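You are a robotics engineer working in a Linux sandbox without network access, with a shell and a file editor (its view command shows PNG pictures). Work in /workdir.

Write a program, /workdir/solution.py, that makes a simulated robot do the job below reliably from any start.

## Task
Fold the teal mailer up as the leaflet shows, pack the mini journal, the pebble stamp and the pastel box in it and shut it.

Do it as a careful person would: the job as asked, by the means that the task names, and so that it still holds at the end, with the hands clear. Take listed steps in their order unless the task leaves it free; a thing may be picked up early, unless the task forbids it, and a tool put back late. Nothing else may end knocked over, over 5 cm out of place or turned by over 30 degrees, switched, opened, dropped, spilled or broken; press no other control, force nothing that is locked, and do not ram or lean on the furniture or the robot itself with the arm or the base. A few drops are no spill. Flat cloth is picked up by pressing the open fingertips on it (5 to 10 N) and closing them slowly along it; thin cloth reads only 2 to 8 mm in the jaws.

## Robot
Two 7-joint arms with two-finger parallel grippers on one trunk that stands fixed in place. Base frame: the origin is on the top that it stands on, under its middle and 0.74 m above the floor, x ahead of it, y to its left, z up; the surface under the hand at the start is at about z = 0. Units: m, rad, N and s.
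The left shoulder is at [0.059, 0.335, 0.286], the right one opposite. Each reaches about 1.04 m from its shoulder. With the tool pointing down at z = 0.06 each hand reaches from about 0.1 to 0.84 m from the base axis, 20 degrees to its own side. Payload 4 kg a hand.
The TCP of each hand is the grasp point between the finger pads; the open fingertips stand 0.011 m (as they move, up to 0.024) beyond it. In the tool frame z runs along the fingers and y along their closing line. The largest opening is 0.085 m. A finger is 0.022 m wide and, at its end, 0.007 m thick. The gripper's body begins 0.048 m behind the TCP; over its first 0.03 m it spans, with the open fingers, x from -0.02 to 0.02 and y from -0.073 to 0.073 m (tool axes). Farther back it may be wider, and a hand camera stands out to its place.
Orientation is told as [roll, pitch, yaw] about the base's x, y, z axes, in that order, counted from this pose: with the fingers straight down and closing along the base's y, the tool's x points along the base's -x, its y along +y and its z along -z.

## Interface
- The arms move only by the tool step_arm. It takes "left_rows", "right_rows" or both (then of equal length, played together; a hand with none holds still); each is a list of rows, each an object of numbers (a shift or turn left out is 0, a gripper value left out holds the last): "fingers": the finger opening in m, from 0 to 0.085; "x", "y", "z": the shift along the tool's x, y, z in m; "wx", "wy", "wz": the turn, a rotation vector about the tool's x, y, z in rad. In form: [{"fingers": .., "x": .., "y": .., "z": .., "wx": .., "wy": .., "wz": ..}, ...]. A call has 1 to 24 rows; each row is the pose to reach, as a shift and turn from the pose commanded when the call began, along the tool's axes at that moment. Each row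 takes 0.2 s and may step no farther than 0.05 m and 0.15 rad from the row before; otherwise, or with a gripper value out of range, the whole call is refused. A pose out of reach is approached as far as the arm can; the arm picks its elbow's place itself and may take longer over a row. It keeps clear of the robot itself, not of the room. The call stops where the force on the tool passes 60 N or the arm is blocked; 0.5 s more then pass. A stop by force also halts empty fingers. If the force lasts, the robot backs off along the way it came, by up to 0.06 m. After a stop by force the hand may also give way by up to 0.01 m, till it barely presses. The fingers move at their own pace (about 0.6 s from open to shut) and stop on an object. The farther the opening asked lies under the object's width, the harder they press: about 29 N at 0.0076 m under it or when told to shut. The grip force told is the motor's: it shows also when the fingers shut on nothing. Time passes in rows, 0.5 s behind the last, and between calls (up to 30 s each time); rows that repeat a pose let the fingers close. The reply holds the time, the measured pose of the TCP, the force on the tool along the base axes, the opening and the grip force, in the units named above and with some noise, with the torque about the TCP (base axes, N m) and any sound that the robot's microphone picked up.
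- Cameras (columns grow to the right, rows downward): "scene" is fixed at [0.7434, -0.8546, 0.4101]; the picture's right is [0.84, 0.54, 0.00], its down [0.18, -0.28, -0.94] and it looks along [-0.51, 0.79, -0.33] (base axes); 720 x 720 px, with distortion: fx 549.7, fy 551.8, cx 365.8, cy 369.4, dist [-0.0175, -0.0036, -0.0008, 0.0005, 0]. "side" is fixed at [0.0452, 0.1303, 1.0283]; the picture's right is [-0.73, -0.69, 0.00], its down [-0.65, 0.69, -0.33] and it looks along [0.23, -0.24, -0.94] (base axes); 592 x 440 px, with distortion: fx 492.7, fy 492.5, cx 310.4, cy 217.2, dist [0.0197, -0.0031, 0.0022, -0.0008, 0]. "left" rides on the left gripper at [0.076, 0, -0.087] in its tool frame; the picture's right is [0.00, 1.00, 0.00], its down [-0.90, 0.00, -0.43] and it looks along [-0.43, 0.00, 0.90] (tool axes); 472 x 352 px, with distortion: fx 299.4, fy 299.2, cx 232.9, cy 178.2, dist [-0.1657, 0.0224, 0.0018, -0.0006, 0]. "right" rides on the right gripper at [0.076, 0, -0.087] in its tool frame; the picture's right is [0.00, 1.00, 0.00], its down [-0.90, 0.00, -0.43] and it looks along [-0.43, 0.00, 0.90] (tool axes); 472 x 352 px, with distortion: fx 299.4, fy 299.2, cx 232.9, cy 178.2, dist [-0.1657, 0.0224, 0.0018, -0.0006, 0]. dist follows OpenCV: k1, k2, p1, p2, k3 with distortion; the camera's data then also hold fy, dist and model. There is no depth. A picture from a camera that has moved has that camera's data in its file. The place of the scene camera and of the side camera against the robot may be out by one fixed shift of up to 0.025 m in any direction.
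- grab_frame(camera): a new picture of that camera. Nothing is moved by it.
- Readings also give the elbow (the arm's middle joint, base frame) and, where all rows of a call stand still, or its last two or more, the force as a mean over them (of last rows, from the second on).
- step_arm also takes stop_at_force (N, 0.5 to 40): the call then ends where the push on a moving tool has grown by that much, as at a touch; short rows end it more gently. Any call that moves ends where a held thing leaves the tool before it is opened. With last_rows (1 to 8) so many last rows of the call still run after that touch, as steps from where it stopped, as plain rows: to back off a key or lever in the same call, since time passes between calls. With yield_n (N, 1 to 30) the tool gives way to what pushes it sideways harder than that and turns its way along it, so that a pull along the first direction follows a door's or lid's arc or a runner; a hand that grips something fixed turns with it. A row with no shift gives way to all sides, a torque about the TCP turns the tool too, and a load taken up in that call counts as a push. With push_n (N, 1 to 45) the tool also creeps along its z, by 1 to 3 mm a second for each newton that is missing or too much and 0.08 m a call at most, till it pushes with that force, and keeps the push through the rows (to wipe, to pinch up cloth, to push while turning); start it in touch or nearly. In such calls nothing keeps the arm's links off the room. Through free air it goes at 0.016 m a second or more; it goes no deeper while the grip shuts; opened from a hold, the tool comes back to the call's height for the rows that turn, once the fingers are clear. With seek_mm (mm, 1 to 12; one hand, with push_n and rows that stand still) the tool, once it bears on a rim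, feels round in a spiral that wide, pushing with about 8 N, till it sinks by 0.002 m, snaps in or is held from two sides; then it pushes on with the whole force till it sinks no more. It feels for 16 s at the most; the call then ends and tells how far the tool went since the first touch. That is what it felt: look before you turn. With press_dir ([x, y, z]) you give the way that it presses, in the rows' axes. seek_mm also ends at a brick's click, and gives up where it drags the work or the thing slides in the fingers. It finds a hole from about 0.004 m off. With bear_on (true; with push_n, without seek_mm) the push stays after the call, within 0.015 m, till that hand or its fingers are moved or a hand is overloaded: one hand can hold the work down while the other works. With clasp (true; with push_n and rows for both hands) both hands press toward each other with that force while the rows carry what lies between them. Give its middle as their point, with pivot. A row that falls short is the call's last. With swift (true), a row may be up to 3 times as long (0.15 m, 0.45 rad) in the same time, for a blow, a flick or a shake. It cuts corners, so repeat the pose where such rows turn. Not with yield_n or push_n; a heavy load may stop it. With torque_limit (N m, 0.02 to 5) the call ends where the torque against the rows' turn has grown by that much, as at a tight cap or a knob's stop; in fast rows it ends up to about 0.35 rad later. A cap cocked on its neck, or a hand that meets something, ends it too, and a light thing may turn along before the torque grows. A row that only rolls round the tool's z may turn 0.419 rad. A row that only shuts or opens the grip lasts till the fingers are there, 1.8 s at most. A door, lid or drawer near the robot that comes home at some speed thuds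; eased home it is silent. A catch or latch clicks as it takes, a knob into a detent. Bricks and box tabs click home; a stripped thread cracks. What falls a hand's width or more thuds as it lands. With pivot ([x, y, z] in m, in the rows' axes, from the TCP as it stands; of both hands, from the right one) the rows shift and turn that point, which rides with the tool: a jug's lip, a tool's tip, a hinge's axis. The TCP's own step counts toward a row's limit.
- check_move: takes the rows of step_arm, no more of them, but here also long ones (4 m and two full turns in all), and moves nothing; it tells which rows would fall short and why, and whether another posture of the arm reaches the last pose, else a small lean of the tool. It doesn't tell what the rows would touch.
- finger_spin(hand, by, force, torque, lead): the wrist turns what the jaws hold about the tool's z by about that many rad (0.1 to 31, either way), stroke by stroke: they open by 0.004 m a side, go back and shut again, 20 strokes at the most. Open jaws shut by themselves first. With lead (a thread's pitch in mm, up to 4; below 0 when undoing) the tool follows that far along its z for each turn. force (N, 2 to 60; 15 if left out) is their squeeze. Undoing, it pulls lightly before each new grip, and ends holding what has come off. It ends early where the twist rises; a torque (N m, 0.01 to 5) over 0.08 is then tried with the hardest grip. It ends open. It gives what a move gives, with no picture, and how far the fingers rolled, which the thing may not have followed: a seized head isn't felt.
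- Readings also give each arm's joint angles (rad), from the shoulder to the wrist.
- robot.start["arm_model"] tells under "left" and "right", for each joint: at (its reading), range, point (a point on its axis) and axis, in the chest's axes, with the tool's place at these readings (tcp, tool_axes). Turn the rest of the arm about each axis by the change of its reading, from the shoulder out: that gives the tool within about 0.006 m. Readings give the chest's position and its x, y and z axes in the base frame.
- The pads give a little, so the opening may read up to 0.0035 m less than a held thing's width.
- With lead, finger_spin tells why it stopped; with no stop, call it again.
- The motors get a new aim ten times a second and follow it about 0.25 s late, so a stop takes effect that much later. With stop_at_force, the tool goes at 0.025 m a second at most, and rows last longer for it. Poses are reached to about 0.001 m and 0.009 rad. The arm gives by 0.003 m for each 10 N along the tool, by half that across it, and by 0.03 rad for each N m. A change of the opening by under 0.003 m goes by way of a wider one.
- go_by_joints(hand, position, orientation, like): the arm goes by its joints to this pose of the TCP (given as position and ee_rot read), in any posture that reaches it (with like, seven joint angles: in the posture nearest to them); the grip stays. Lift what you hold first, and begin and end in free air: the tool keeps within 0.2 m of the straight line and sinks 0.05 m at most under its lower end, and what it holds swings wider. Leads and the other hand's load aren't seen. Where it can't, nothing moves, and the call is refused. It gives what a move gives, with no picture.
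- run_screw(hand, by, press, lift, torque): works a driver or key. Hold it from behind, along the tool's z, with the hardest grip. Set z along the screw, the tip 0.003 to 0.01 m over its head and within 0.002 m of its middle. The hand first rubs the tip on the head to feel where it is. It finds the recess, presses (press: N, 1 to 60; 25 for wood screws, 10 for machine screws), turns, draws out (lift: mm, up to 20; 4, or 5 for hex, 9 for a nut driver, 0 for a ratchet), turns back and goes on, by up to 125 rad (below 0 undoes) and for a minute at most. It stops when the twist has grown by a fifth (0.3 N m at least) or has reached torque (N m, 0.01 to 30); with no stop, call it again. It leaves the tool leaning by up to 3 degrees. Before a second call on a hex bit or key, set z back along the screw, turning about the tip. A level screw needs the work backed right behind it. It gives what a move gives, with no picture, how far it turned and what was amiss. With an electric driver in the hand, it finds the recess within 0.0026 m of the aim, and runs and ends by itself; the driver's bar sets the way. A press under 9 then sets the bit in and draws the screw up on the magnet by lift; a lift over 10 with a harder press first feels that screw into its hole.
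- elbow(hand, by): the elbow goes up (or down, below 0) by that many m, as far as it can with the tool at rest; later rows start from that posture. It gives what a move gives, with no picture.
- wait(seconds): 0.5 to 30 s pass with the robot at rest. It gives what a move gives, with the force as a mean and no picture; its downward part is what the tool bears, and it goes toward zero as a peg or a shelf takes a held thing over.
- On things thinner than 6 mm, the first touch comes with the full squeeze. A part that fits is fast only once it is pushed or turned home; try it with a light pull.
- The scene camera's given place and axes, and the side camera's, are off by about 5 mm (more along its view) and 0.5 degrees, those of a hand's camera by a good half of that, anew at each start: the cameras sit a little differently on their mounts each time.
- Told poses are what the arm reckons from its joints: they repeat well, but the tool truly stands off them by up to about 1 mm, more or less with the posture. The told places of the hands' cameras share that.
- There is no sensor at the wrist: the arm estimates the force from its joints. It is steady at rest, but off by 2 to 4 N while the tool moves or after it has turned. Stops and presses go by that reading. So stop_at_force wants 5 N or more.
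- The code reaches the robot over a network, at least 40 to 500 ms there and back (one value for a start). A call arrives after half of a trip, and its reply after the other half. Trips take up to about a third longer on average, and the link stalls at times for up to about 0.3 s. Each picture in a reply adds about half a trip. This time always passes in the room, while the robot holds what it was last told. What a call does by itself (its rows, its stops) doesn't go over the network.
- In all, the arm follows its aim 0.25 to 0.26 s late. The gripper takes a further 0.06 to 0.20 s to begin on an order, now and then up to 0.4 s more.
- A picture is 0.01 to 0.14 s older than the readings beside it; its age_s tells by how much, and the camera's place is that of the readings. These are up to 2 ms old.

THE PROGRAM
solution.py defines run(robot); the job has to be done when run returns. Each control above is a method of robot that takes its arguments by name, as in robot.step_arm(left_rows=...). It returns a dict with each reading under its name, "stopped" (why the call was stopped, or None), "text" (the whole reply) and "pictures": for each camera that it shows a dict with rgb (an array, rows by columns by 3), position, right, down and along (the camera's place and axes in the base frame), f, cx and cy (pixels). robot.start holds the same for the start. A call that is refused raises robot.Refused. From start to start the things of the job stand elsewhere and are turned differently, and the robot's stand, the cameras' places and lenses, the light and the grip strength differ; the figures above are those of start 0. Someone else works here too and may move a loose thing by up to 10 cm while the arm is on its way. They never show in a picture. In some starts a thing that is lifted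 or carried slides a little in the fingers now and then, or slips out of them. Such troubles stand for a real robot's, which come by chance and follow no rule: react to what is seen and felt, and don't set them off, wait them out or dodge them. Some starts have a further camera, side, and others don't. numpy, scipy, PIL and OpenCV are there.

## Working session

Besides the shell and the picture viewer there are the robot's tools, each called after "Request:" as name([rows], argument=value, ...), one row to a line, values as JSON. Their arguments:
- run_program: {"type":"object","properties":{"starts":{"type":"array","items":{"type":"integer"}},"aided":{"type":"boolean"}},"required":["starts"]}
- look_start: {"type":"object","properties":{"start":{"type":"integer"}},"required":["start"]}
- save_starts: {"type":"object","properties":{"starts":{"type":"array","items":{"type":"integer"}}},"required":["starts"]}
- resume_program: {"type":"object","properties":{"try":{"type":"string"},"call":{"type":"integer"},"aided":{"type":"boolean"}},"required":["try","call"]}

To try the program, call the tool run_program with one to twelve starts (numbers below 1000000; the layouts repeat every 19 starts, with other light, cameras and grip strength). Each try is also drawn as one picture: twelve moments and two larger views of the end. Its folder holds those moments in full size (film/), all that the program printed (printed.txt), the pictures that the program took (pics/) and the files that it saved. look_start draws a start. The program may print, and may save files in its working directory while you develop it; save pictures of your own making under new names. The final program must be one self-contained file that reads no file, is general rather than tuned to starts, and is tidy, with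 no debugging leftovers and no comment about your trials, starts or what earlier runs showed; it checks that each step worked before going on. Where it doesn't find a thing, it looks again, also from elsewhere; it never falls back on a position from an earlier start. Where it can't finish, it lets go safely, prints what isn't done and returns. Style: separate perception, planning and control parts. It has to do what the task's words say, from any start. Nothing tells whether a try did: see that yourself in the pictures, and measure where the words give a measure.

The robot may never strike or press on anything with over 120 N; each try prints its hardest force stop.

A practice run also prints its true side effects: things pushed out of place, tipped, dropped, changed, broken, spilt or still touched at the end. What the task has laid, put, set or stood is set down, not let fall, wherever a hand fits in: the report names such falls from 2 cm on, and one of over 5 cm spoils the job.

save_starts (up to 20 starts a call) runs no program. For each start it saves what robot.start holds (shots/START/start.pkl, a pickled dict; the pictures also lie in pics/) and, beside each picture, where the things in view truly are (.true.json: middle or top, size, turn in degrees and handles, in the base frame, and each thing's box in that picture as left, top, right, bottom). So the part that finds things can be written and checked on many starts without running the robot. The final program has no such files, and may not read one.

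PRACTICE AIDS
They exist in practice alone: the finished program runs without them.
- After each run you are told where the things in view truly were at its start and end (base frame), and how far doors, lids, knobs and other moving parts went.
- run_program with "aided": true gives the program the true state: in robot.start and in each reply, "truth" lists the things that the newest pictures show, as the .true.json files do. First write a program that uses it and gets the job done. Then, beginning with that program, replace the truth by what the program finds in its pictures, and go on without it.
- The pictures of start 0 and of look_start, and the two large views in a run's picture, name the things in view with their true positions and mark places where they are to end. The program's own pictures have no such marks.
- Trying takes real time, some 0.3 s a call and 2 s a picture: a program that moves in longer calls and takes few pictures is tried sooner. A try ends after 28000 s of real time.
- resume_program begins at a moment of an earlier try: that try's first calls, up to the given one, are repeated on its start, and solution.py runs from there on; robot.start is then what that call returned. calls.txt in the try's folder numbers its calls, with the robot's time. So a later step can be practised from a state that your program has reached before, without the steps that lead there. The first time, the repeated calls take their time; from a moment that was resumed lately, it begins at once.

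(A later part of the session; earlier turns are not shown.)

```bash
cd /workdir && ls . src dev sim tmp runs && wc -l src/*.py dev/*.py sim/*.py
```

```text
.:
dev
pics
runs
shots
sim
solution.py
src
start0
tmp

dev:
arm.py
dbg.py
e1.py
e2.py
e3.py
e4.py
e5.py
e6.py
e7.py
e8.py
e9.py
lg
lib0.py
mk
mont.py
off.py
ut.py
x0.py
x1.py

runs:
002_start0
003_start0
004_start0
004_start19
004_start38
005_start0
006_start0
007_start0
008_start0
009_start0
009_start9
010_start0
011_start0
012_start17
013_start17
014_start17

sim:
b2.py
bench.py
flt
t0.py
t1.py
t2.py
t3.py
t4.py
world.py

src:
a_head.py
b_models.py
d_strokes.py
e_planner.py
f_rig.py
g_hands.py

tmp:
a.png
g.png
leaf.png
m.png
m2.png
p1.py
s1.py
s2.py
s3.py
s4.py
s5.py
sc.png
scene0.png
scene1.png
side0.png
side1.png
sides.png
ta.py
tab.py
   110 src/a_head.py
   202 src/b_models.py
   280 src/d_strokes.py
   134 src/e_planner.py
   103 src/f_rig.py
    51 src/g_hands.py
    21 dev/arm.py
    63 dev/dbg.py
    23 dev/e1.py
    29 dev/e2.py
    23 dev/e3.py
    26 dev/e4.py
    23 dev/e5.py
    28 dev/e6.py
    41 dev/e7.py
    51 dev/e8.py
    20 dev/e9.py
   106 dev/lib0.py
    11 dev/mont.py
    13 dev/off.py
    24 dev/ut.py
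    15 dev/x0.py
    10 dev/x1.py
    14 sim/b2.py
    36 sim/bench.py
    10 sim/t0.py
    27 sim/t1.py
    20 sim/t2.py
    40 sim/t3.py
    20 sim/t4.py
   170 sim/world.py
  1744 total
```

```bash
cd /workdir && cat src/a_head.py src/b_models.py
```

```text
"""Fold the teal mailer, pack the three things in it and shut it.

One hand holds the card down while the other makes a fold. Creases are bent past
their final angle and held there, because the card springs back. When the arms
cannot make a fold where the mailer lies, the mailer is slid to a better place.

Mailer frame: origin under the middle of its floor, X towards the front wall,
Z up. The card and the strokes on it are given in mm and degrees, all else in m
and rad.
"""
import itertools
import re
from dataclasses import dataclass, field, replace

import cv2
import numpy as np
from scipy import ndimage, sparse
from scipy.sparse.csgraph import dijkstra
from scipy.spatial import cKDTree
from scipy.spatial.transform import Rotation

HANDS = ("left", "right")
MM = 0.001
X, Y, Z = np.eye(3)


class Setback(Exception):
    """A step did not work; it may be tried again."""


class GiveUp(Exception):
    """The job cannot be finished."""


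# ======================================================================
# Geometry
# ======================================================================

def other(hand):
    return HANDS[hand == "left"]


def norm(v):
    return np.sqrt(dot(v, v))


def dot(a, b):
    return np.einsum("...i,...i->...", a, b)


def unit(v):
    return v / np.maximum(norm(v), 1e-9)[..., None]


def wrap(angle):
    return (angle + np.pi) % (2 * np.pi) - np.pi


def polar(radius, degrees):
    return radius * np.array([np.cos(np.radians(degrees)), np.sin(np.radians(degrees))])


def rotation(vector):
    return Rotation.from_rotvec(vector).as_matrix()


def turn_between(a, b):
    """Rotation vector, in the axes of a, that turns a into b."""
    return Rotation.from_matrix(a.T @ b).as_rotvec()


def angle_about(a, b, axis):
    return np.arctan2(dot(np.cross(a, b), axis), dot(a, b))


def upright(camera_side):
    """Tool axes with the fingers straight down and the camera on the given side."""
    return np.column_stack([camera_side, np.cross(-Z, camera_side), -Z])


def lean(toward, degrees):
    """Rotation that tips the top of an upright tool toward a level direction."""
    return rotation(np.cross(Z, toward) * np.radians(degrees))


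def heading(degrees):
    return np.append(polar(1.0, degrees), 0.0)


def frame_of(place):
    """Origin and axes of places (x, y, yaw) on the table."""
    place = np.asarray(place, float)
    return place * [1, 1, 0], rotation(place * [0, 0, 1])


def to_world(place, points):
    origin, axes = frame_of(place)
    return points @ np.swapaxes(axes, -1, -2) + origin[..., None, :]


def along_outline(polygon, spacing):
    """Points at about the given spacing round a polygon, and the direction of their edges."""
    points, directions = [], []
    for a, b in zip(polygon, np.roll(polygon, -1, axis=0)):
        count = max(1, round(norm(b - a) / spacing))
        points += [a + (b - a) * (i + 0.5) / count for i in range(count)]
        directions += [unit(b - a)] * count
    return np.array(points), np.array(directions)


# ======================================================================
# Models of the mailer and of the robot
# ======================================================================

CARD = 3.0
HALF_DEPTH = 56.5
WALL = 63.0
EAR_CREASE = 95.0
SIDE_CREASE = 98.2
WALL_TOP = 6.9
INNER_WALL = 60.4
LID = 110.0
WING_CREASE = 87.2
TUCK = 56.0
SIDES = {1: "right", -1: "left"}


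@dataclass
class Panel:
    """A piece of the flat blank; its crease runs through `crease`, across `outward`."""
    parent: str
    crease: np.ndarray
    outward: np.ndarray
    outline: list


def blank_panels():
    def rectangle(x0, x1, y0, y1):
        return [(x0, y0), (x1, y0), (x1, y1), (x0, y1)]

    rim = HALF_DEPTH + WALL
    fold = rim + LID
    top = SIDE_CREASE + WALL
    inner = top + WALL_TOP
    ear = [(4, 0), (4, 49), (8, 53), (46.2, 53), (60.5, 27.5), (62, 0)]
    wing = [(2, 0), (7, 15), (15, 27), (25, 36), (50, 53), (83, 53), (102, 0)]
    tuck = [(0, 81), (34, 81), (45, 78), (53, 70), (TUCK, 59)]
    tuck += [(u, -v) for u, v in reversed(tuck)]
    panels = {
        "floor": Panel(None, None, None, rectangle(-HALF_DEPTH, HALF_DEPTH, -SIDE_CREASE, SIDE_CREASE)),
        "front wall": Panel("floor", X * HALF_DEPTH, X, rectangle(HALF_DEPTH, rim, -EAR_CREASE, EAR_CREASE)),
        "back wall": Panel("floor", -X * HALF_DEPTH, -X, rectangle(-HALF_DEPTH, -rim, -EAR_CREASE, EAR_CREASE)),
        "lid": Panel("back wall", -X * rim, -X, rectangle(-rim, -fold, -WING_CREASE, WING_CREASE)),
        "tuck flap": Panel("lid", -X * fold, -X, [(-fold - u, v) for u, v in tuck]),
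    }
    for s, side in SIDES.items():
        for e, end in ((1, "front"), (-1, "back")):
            outline = [(e * (HALF_DEPTH + u), s * (EAR_CREASE + v)) for u, v in ear]
            panels[f"{side} {end} ear"] = Panel(f"{end} wall", s * Y * EAR_CREASE, s * Y, outline)
        edge = s * (inner + INNER_WALL)
        panels[f"{side} outer wall"] = Panel(
            "floor", s * Y * SIDE_CREASE, s * Y, rectangle(-57.7, 57.7, s * SIDE_CREASE, s * top))
        panels[f"{side} wall top"] = Panel(
            f"{side} outer wall", s * Y * top, s * Y, rectangle(-53.5, 53.5, s * top, s * inner))
        panels[f"{side} inner wall"] = Panel(
            f"{side} wall top", s * Y * inner, s * Y,
            [(-53.5, s * inner), (53.5, s * inner), (50.5, edge), (-50.5, edge)])
        panels[f"{side} lid wing"] = Panel(
            "lid", s * Y * WING_CREASE, s * Y, [(-rim - u, s * (WING_CREASE + v)) for u, v in wing])
    return panels


PANELS = blank_panels()
CREASES = [name for name in PANELS if name != "floor"]


def panel_frames(folds):
    """For each panel, the rotation and shift (m) from the flat blank to the folded mailer."""
    frames = {"floor": (np.eye(3), np.zeros(3))}
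    for name in CREASES:
        panel = PANELS[name]
        axes, shift = frames[panel.parent]
        pivot = (panel.crease + Z * CARD / 2) * MM
        bend = cv2.Rodrigues(np.cross(panel.outward, Z) * np.radians(folds.get(name, 0.0)))[0]
        frames[name] = (axes @ bend, shift + axes @ (pivot - bend @ pivot))
    return frames


def panel_corners(name):
    """Corners (m) of a panel's middle layer in the flat blank, anticlockwise from above."""
    corners = np.array([(x, y, CARD / 2) for x, y in PANELS[name].outline]) * MM
    return corners if np.cross(corners[1] - corners[0], corners[2] - corners[1])[2] > 0 else corners[::-1]


def card_points(folds):
    """Points (m, mailer frame) spread over all panels."""
    cloud = []
    for name, (axes, shift) in panel_frames(folds).items():
        rim, _ = along_outline(panel_corners(name), 0.02)
        cloud.append(np.vstack([rim, (rim[::2] + rim.mean(0)) / 2]) @ axes.T + shift)
    return np.vstack(cloud)


FINGER_HALF_WIDTH = 11.0
FINGER_THICKNESS = 7.0
WIDE_OPEN = 85.0
TOOL_AT_REST = np.diag([-1.0, 1.0, -1.0])
HAND_BALLS = np.array([
    (0, 0, 0.008, 0.016), (0, 0, -0.02, 0.024), (0, 0.043, -0.058, 0.024), (0, -0.043, -0.058, 0.024),
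    (0.078, 0, -0.1, 0.026), (0.055, 0.025, -0.16, 0.025), (0.055, -0.025, -0.16, 0.025),
    (-0.005, 0, -0.105, 0.047), (0, 0, -0.17, 0.044), (0, 0, -0.24, 0.048)])
ARM_RADII = np.r_[HAND_BALLS[:, 3], [0.055, 0.048, 0.048, 0.065], [0.055] * 3]


def fingertip_lead(opening):
    """How far (mm) the fingertips stand beyond the TCP at an opening (mm)."""
    return np.sqrt(57.5 ** 2 - (opening / 2 - 5.7) ** 2) - 33.0


class Arm:
    """Kinematics of one arm."""

    def __init__(self, model, chest):
        self.reference = np.array(model["at"])
        self.low, self.high = np.array(model["range"]).T
        self.points = np.array(model["point"]) + chest
        self.axes = unit(np.array(model["axis"]))
        self.tcp = np.array(model["tcp"]) + chest
        self.tool = Rotation.from_matrix(np.array(model["tool_axes"]).T).as_matrix()
        tcp, _, points, axes = self.forward(np.zeros(7))
        self.signs = np.sign(axes[:, 1] + axes[:, 2])
        self.shoulder = np.append(points[0, :2], points[1, 2])
        self.upper, self.fore, self.hand = np.diff(np.append(points[[1, 3, 5], 2], tcp[2]))

    def forward(self, joints):
        """TCP, tool axes, and a point on and the direction of each joint's axis, for arrays of postures."""
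        shift = np.zeros(joints.shape[:-1] + (3,))
        axes, points, directions = rotation(shift), [], []
        for point, axis, angle in zip(self.points, self.axes, (joints - self.reference).T):
            turn = rotation(np.multiply.outer(angle, axis))
            points.append(axes @ point + shift)
            directions.append(axes @ axis)
            axes = axes @ turn
            shift = points[-1] - axes @ point
        return axes @ self.tcp + shift, axes @ self.tool, np.array(points), np.array(directions)

    def track(self, joints, tcp, tool):
        """The joint angles nearest to the given ones that reach a pose; None if there are none."""
        joints = np.array(joints, float)
        for _ in range(15):
            at, axes, points, directions = self.forward(joints)
            error = np.r_[tcp - at, axes @ turn_between(axes, tool)]
            if norm(error) < 2e-4:
                return joints if np.all((joints > self.low) & (joints < self.high)) else None
            jacobian = np.vstack([np.cross(directions, at - points).T, directions.T])
            change = jacobian.T @ np.linalg.solve(jacobian @ jacobian.T + 1e-5 * np.eye(6), error)
            joints += change * min(1.0, 0.3 / np.abs(change).max())
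        return None

    def postures(self, tcp, tool, swivel):
        """Closed-form postures for arrays of poses, the elbow swung out of the vertical by `swivel`.

        Gives the joint angles, the balls that wrap the arm and the room (m) left to the arm's limits.
        """
        wrist = tcp - self.hand * tool[..., 2]
        span = norm(wrist - self.shoulder)
        ahead = (wrist - self.shoulder) / span[..., None]
        up = unit(Z - ahead * ahead[..., 2:])
        bulge = np.cos(swivel)[..., None] * up + np.sin(swivel)[..., None] * np.cross(ahead, up)
        length = np.clip(span, 0.2, self.upper + self.fore - 1e-3)[..., None]
        foot = (self.upper ** 2 - self.fore ** 2 + length ** 2) / (2 * length)
        elbow = self.shoulder + foot * ahead + np.sqrt(self.upper ** 2 - foot ** 2) * bulge
        upper, fore = (elbow - self.shoulder) / self.upper, unit(wrist - elbow)
        elbow_axis = np.cross(bulge, ahead)
        shoulder_axis = unit(np.cross(Z, upper))
        wrist_axis = unit(np.cross(fore, tool[..., 2]))
        joints = self.signs * np.stack([
            angle_about(Y, shoulder_axis, Z), angle_about(Z, upper, shoulder_axis),
            angle_about(shoulder_axis, elbow_axis, upper), angle_about(upper, fore, elbow_axis),
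            angle_about(elbow_axis, wrist_axis, fore), angle_about(fore, tool[..., 2], wrist_axis),
            angle_about(wrist_axis, -tool[..., 1], tool[..., 2])], axis=-1)
        slack = np.minimum(self.high - joints, joints - self.low)
        slack[..., 3] = np.abs(joints[..., 5]) - 0.1
        room = np.minimum(0.15 * (slack.min(-1) - 0.08), np.minimum(span - 0.25, 0.728 - span))
        return joints, self.wrap_in_balls(tcp, tool, wrist, elbow), room

    def balls(self, joints):
        tcp, tool, points, _ = self.forward(joints)
        return self.wrap_in_balls(tcp, tool, points[5], points[3])

    def wrap_in_balls(self, tcp, tool, wrist, elbow):
        balls = np.empty(elbow.shape[:-1] + (len(ARM_RADII), 3), np.float32)
        balls[..., :len(HAND_BALLS), :] = tcp[..., None, :] + HAND_BALLS[:, :3] @ np.swapaxes(tool, -1, -2)
        links = [wrist + (elbow - wrist) * t for t in (0, 0.3, 0.62, 1)]
        links += [elbow + (self.shoulder - elbow) * t for t in (0.25, 0.5, 0.75)]
        for i, point in enumerate(links, len(HAND_BALLS)):
            balls[..., i, :] = point
        return balls


def gap_between_arms(one, another):
    """Least gap between each of the ball sets (..., a, balls, 3) and each of (..., b, balls, 3)."""
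    count = len(ARM_RADII)
    p = one.reshape(one.shape[:-3] + (-1, 3))
    q = another.reshape(another.shape[:-3] + (-1, 3))
    squares = dot(p, p)[..., None] + dot(q, q)[..., None, :] - 2 * p @ np.swapaxes(q, -1, -2)
    distances = np.sqrt(np.abs(squares)).reshape(one.shape[:-2] + (count, -1, count))
    near_tool = 0.012 * (np.arange(count) < len(HAND_BALLS) - 1)
    radii = (ARM_RADII - near_tool).astype(np.float32)
    return ((distances - radii[:, None, None]).min(-3) - radii).min(-1)
```

```bash
cd /workdir && cat src/d_strokes.py
```

```text
# ======================================================================
# Planning: the strokes, in the mailer frame
# ======================================================================

HOLD_DEPTH = 19.0
CREASE_DWELL = 9.0
SLOW = 8.0


@dataclass
class Key:
    """A pose on a stroke. `pace` is the length of the rows that lead to it."""
    tcp: np.ndarray
    tool: np.ndarray
    opening: float = 0.0
    pace: float = 0.03
    dwell: float = 0.0
    mark: str = None

    def placed(self, place):
        origin, axes = frame_of(place)
        return replace(self, tcp=origin + axes @ self.tcp, tool=axes @ self.tool)


@dataclass
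class Step:
    """One fold: ways to hold the card down, ways to make the stroke, and the angles it leaves."""
    name: str
    holds: list
    strokes: list
    leaves: dict


def key(point, tool, opening=0.0, contact=(0, 0), pace=30.0, **more):
    """The pose that puts a place on the fingertips (`contact`, along the tool's x and y) at a point."""
    tcp = np.asarray(point, float) - tool @ [*contact, fingertip_lead(opening)]
    return Key(tcp * MM, tool, opening * MM, pace * MM, **more)


def variants(stroke, *fixed, **choices):
    return [stroke(*fixed, **dict(zip(choices, values))) for values in itertools.product(*choices.values())]


def lower_side(axis):
    return -np.sign(round(axis[2], 3))


def hold(spot, toward, tilt, flip, height=CARD, depth=HOLD_DEPTH):
    """Press the shut fingers on the card. They lean only along their stiff direction."""
    tool = lean(heading(toward), tilt) @ upright(heading(toward) * flip)
    contact = (FINGER_HALF_WIDTH * lower_side(tool[:, 0]), 0)
    point = np.append(spot, height)
    return [key(point - 90 * tool[:, 2], tool, 0, contact), key(point + 4 * Z, tool, 0, contact),
            key(point - depth * Z, tool, 0, contact, SLOW)]


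def pinch(point, tool):
    """Come down over an upright panel and shut the fingers on it."""
    point = np.asarray(point, float)
    return [key(point - 70 * tool[:, 2], tool, 60), key(point, tool, 60), key(point, tool, 0, dwell=0.8)]


def pinch_side_wall(side, tilt):
    return pinch([22, (SIDE_CREASE - WALL_TOP / 2) * side, 38], lean(X, tilt) @ upright(X))


class Edge:
    """Poses of the side of the shut fingers against a panel whose crease lies `crease` mm out."""

    def __init__(self, outward, crease, along, sway, flip):
        self.outward, self.crease, self.along, self.sway, self.flip = outward, crease, along, sway, flip

    def at(self, out, z, tilt=0.0, **more):
        across = np.cross(Z, self.outward)
        tool = lean(self.outward, tilt) @ lean(across, self.sway) @ upright(self.outward * self.flip)
        contact = (-FINGER_HALF_WIDTH * self.flip, FINGER_THICKNESS * lower_side(tool[:, 1]))
        return key(self.outward * (self.crease + out) + across * self.along + Z * z, tool, 0, contact, **more)

    def bend(self, radius, angle, tilt=0.0, **more):
        out, z = polar(radius, angle) + polar(CARD / 2, angle - 90)
        return self.at(out, CARD / 2 + z, tilt, **more)

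    def prise(self, length, bite=9.0):
        """Push against the edge of a flat panel and lift it by friction."""
        keys = [self.at(length + 7, 40), self.at(length + 7, 4), self.at(length + 6, -1.5, pace=SLOW),
                self.at(length - bite, -3.2, pace=SLOW, mark="in")]
        for angle in np.linspace(0, 55, 9)[1:]:
            out, z = polar(length - bite, angle) + polar(CARD, angle - 90)
            keys.append(self.at(out, CARD / 2 + z))
        keys[-1].mark = "lift"
        return keys

    def overbend(self, depth, tilt):
        """Bend a raised wall nearly flat, pressing down to a height of `depth`, and let the crease set."""
        return ([self.bend(52, angle, tilt) for angle in (85, 100, 115, 128, 140)]
                + [self.at(-44, (depth + 30) / 2, tilt, pace=SLOW, mark="half"), self.at(-45, depth, tilt, pace=SLOW, dwell=CREASE_DWELL, mark="over")]
                + [self.bend(53, angle, tilt) for angle in (145, 125, 100)])


def prise_flap(outward, crease, length, along, sway, flip):
    """Lift a flat panel and bend it enough to stay half up."""
    edge = Edge(outward, crease, along, sway, flip)
    return (edge.prise(length) + [edge.bend(length - 11, angle) for angle in (68, 85, 100)]
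            + [edge.bend(length - 11, 110, dwell=1), edge.at(10, length - 4), edge.at(length, length),
               edge.at(length, 85)])


def crease_front_wall(along, sway, tilt, flip):
    edge = Edge(X, HALF_DEPTH, along, sway, flip)
    way_in = [edge.at(65, 90, tilt), edge.at(62, 30, tilt), edge.at(22, 42, tilt)]
    return way_in + edge.overbend(12, tilt) + [edge.at(25, 52, tilt), edge.at(50, 90, tilt)]


def raise_back_wall(along, sway, flip):
    """Pinch the tuck flap and pull the lid and the back wall up by it."""
    def at(out, z, opening=0, tilt=0, **more):
        tool = lean(X, tilt) @ lean(Y, sway) @ upright(Y * flip)
        return key([-HALF_DEPTH - out, along, z], tool, opening, **more)

    def arc(angle, opening=0, tilt=0, stretch=0, up=28.5, **more):
        out, z = polar(WALL + LID + stretch, angle) + polar(up, 90 + tilt)
        return at(out, z + CARD / 2, opening, tilt, **more)

    return ([at(186, 75, 80), at(186, 30, 80), at(175, 30, 25, pace=5), arc(0, dwell=0.6, mark="pinch")]
            + [arc(angle, stretch=min(5, angle / 10)) for angle in np.arange(12.5, 100, 12.5)]
            + [arc(100, stretch=5, dwell=5, mark="up"), arc(85, stretch=2), arc(70), arc(55, tilt=10),
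               arc(40, tilt=25, mark="re"), arc(45, 60, dwell=0.5), arc(45, 60, up=80)])


def crease_back_wall(along, sway, tilt):
    """Push the lid upright from behind and overbend the back wall; the holding hand bends the lid back."""
    edge = Edge(-X, HALF_DEPTH, along, sway, 1)
    return ([edge.at(190, 110), edge.at(185, 14), edge.at(110, 14, tilt / 2), edge.at(45, 28, tilt), edge.at(23, 45, tilt)]
            + edge.overbend(2, tilt) + [edge.at(23, 40, tilt), edge.at(63, 20, tilt), edge.at(175, 20), edge.at(200, 100)])


def fold_ear(end, side, tilt, sway):
    tool = lean(X, sway) @ lean(Y * side, tilt) @ upright(X)

    def at(x, y, z=13, **more):
        return key([x * end, y * side, z], tool, **more)

    def bend(angle, radius=38, **more):
        normal = polar(1, angle)
        standoff = CARD / 2 + np.abs(normal) @ [FINGER_HALF_WIDTH, FINGER_THICKNESS + 1]
        return at(*([HALF_DEPTH + CARD / 2, EAR_CREASE] + polar(radius, angle + 90) + standoff * normal), **more)

    return ([at(88, 190, 70), at(84, 165), at(82, 143), bend(0, 48), bend(30, 44)]
            + [bend(angle) for angle in (60, 90, 120, 138)]
            + [bend(156, dwell=CREASE_DWELL, mark="over"), bend(120), at(20, 110), at(20, 135), at(20, 160, 70)])


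def prise_inner_wall(side, along, sway):
    edge = Edge(Y * side, SIDE_CREASE + WALL + WALL_TOP / 2, -along * side, sway, 1)
    return (edge.prise(INNER_WALL + WALL_TOP / 2, bite=10) + [edge.bend(52, 68, 5), edge.bend(52, 88, 15)]
            + [edge.bend(52, 106, 25, dwell=4, mark="over"), edge.at(13, 58, 20), edge.at(60, 56, 10), edge.at(60, 85, 10)])


def raise_outer_wall(side, sway):
    """Pinch the inner wall and pull the outer wall up by it."""
    tool = lean(X, sway) @ upright(X)

    def at(y, z, opening, **more):
        return key([0, y * side, z], tool, opening, **more)

    def arc(angle, opening=0, **more):
        out, z = polar(WALL, angle) + polar(WALL_TOP, (angle + 90) / 2)
        return at(SIDE_CREASE + out, z + 29.5, opening, **more)

    return ([at(184, 80, 80), at(184, 26, 80), at(168, 34, 25, pace=5), arc(0, dwell=0.6, mark="pinch")]
            + [arc(angle) for angle in range(15, 90, 15)]
            + [arc(93, dwell=4, mark="up"), arc(75), arc(60), arc(60, 50), at(135, 135, 50)])


def roll_inner_wall(side, sway):
    """One finger rolls the inner wall over the ears; then the jaws squeeze the double wall and draw it down."""
    def at(y, z, tilt, opening, finger=-1, **more):
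        tool = lean(Y * side, tilt) @ lean(X, sway) @ upright(X)
        return key([0, y * side, z], tool, opening, (0, finger * np.sign(tool[1, 1] * side) * opening / 2), **more)

    return [at(200, 125, 15, 0), at(188, 76, 20, 0), at(150, 85, 25, 0), at(120, 97, 30, 20, mark="a"), at(112, 56, 35, 55, 1, mark="b"),
            at(99, 54, 35, 50, 1, mark="c"), at(99, 52, 15, 44, 1, mark="g"), at(99, 46, 0, 34, 1, mark="h"), at(99, 40, 0, 20, 1, pace=SLOW, mark="i"),
            at(95, 36, 0, 10, 0, pace=3, mark="j"), at(95, 20, 0, 10, 0, pace=4, mark="k"), at(95, 20, 0, 0, 0, dwell=0.4), at(95, 10, 0, 0, 0, pace=4, dwell=1, mark="shut"),
            at(95, 20, 0, 0, 0), at(95, 20, 0, 70, 0, dwell=0.6), at(95, 110, 0, 70, 0)]


def fold_wing(side, flip):
    """Push the wing forward until the lid stands, then slide the jaws over the lid and the wing."""
    tool = lean(Y * side, 45) @ upright(Y * side * flip)

    def at(back, front, y, z, **more):
        return key([(back + front) / 2, y * side, z], tool, front - back, **more)

    return [at(-135, -135, 195, 125), at(-130, -130, 120, 88), at(-90, -90, 120, 104, mark="a"), at(-50, -50, 120, 116, mark="b"),
            at(-30, -30, 114, 120, mark="c"), at(-90, -18, 106, 122, mark="d"), at(-90, -18, 76, 124, mark="e"), at(-66, -22, 68, 124, mark="f"),
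            at(-60, -28, 58, 124, mark="g"), at(-59, -38, 56, 124, dwell=CREASE_DWELL, mark="over"), at(-66, -22, 66, 124),
            at(-78, -20, 90, 126), at(-78, -20, 140, 160)]


def on_tuck(lid, tuck, along, off=0.0):
    """X and Z of a point `along` the tuck flap and `off` its outside, at the given lid and flap angles."""
    hinge = np.array([-HALF_DEPTH - CARD / 2, WALL + CARD / 2])
    return hinge + polar(LID, 90 - lid) + polar(along, 90 - lid - tuck) + polar(off, 180 - lid - tuck)


def fold_tuck(along, sway, flip):
    """Pinch the tuck flap and fold it forward, which also leans the lid back out of the way."""
    def at(x, z, tilt, opening, **more):
        return key([x, along, z], lean(X, tilt) @ lean(Y, sway) @ upright(Y * flip), opening, **more)

    return ([at(-68, 250, 0, 80), at(-68, 205, 0, 80), at(*on_tuck(-5, 5, 30), 0, 0, pace=5, dwell=0.6, mark="pinch")]
            + [at(*on_tuck(-70 * t, 105 * t, 30), 35 * t, 0) for t in (0.25, 0.5, 0.75)]
            + [at(*on_tuck(-70, 105, 30), 35, 0, dwell=5, mark="over"), at(*on_tuck(-55, 80, 30), 25, 0),
               at(*on_tuck(-38, 58, 30), 20, 0, mark="bent"), at(*on_tuck(-38, 58, 30), 20, 50, dwell=0.4), at(*on_tuck(-38, 58, 80), 20, 50)])


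def shut_lid(along, sway, flip):
    """One finger curls the tuck flap in behind the front wall; the other presses the lid home."""
    def at(x, z, tilt, opening, finger, **more):
        tool = lean(X, tilt) @ lean(Y, sway) @ upright(Y * flip)
        return key([x, along, z], tool, opening, (0, finger * np.sign(tool[0, 1]) * opening / 2), **more)

    curl = ((-35, 58, 0, 0), (-15, 58, 0, 0), (0, 60, 0, 0), (20, 64, 0, 10), (40, 74, 0, 30), (52, 88, 5, 50), (57, 100, 12, 60), (61, 109, 18, 60),
            (66, 109, 20, 58), (71, 107, 20, 58))
    return ([at(-185, 230, 0, 0, 0), at(-175, 160, 0, 0, 0)]
            + [at(*on_tuck(lid, tuck, 36, CARD / 2), tilt, opening, 1, mark=f"L{lid}" if lid > 30 or lid == -15 else None) for lid, tuck, tilt, opening in curl]
            + [at(-3, 76, 10, 70, -1, mark="down"), at(10, 69, 0, 70, -1), at(25, 61, 0, 60, -1, dwell=CREASE_DWELL, mark="press"),
               at(25, 130, 0, 60, -1)])


def folding_steps():
    both, sways = (1, -1), (0, -15, 15)

    def holds(spots, towards, tilts):
        return variants(hold, spot=spots, toward=towards, tilt=tilts, flip=(1,))

    def between_walls(y, towards):
        return [hold([0, y] - polar(11 + 0.9 * tilt, toward), toward, tilt, 1) for toward in towards for tilt in (12, 25)]

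    beside = [hold((-25, 150 * s), toward * s, tilt, 1) for s in SIDES for toward in (60, 90) for tilt in (10, 25)]
    steps = [
        Step("prise the front wall", holds([(-25, -55), (-25, 55)], (90, 135, 180, 225, 270), (15, 30)),
             variants(prise_flap, X, HALF_DEPTH, WALL, along=(35, -35), sway=sways, flip=both), {"front wall": 52}),
        Step("prise the tuck flap", holds([(-140, -45), (-140, 45)], (-90, -45, 0, 45, 90), (15, 30)),
             variants(prise_flap, -X, HALF_DEPTH + WALL + LID, TUCK, along=(30, -30), sway=sways, flip=both),
             {"tuck flap": 52}),
        Step("raise the back wall", holds([(20, -60), (20, 60)], (-90, -45, 0, 45, 90), (18,)),
             variants(raise_back_wall, along=(30, -30), sway=sways, flip=both), {"back wall": 44, "tuck flap": 24}),
        Step("crease the back wall", holds([(24, -55), (24, 55)], (0,), (22,)),
             variants(crease_back_wall, along=(45, -45), sway=sways, tilt=(20,)),
             {"back wall": 88, "lid": -27, "tuck flap": 16}),
        Step("crease the front wall", beside,
             variants(crease_front_wall, along=(35, -35), sway=sways, tilt=(0, 15), flip=both), {"front wall": 90}),
    ]
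    floor = {s: between_walls(-55 * s, (-90 * s, -45 * s, 0)) for s in SIDES}
    for s, side in SIDES.items():
        for e, end in ((1, "front"), (-1, "back")):
            steps.append(Step(f"fold the {side} {end} ear", floor[s],
                              variants(fold_ear, e, s, tilt=(25,), sway=(0, 15)), {f"{side} {end} ear": 88}))
    for s, side in SIDES.items():
        steps += [
            Step(f"prise the {side} inner wall", holds([(10, 128 * s)], towards=(-90 * s,), tilts=(14,)),
                 variants(prise_inner_wall, s, along=(0,), sway=sways), {f"{side} wall top": 20, f"{side} inner wall": 30}),
            Step(f"raise the {side} outer wall", floor[s], variants(raise_outer_wall, s, sway=(0, 12)),
                 {f"{side} outer wall": 48}),
            Step(f"roll the {side} inner wall", floor[s], variants(roll_inner_wall, s, sway=(0, 12)),
                 {f"{side} outer wall": 90, f"{side} wall top": 90, f"{side} inner wall": 90}),
        ]
    for s, side in SIDES.items():
        steps.append(Step(f"fold the {side} lid wing", holds([(-5, -14 * s)], towards=(0,), tilts=(0,)),
                          variants(fold_wing, s, flip=(1,)), {f"{side} lid wing": 92, "lid": -5}))
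    steps.append(Step("fold the tuck flap", holds([(0, 35)], towards=(90,), tilts=(20,)) + holds([(0, -35)], towards=(-90,), tilts=(20,)),
                      variants(fold_tuck, along=(40, -40), sway=sways, flip=both), {"tuck flap": 40, "lid": -35}))
    return steps


def shutting_step():
    holds = [hold((15, 112 * s), 90 * s, 25, 1, WALL - 3, 14) for s in SIDES]
    return Step("shut the lid", holds, variants(shut_lid, along=(0,), sway=(0, -15, 15), flip=(1, -1)), {"lid": 90, "tuck flap": 90})
```

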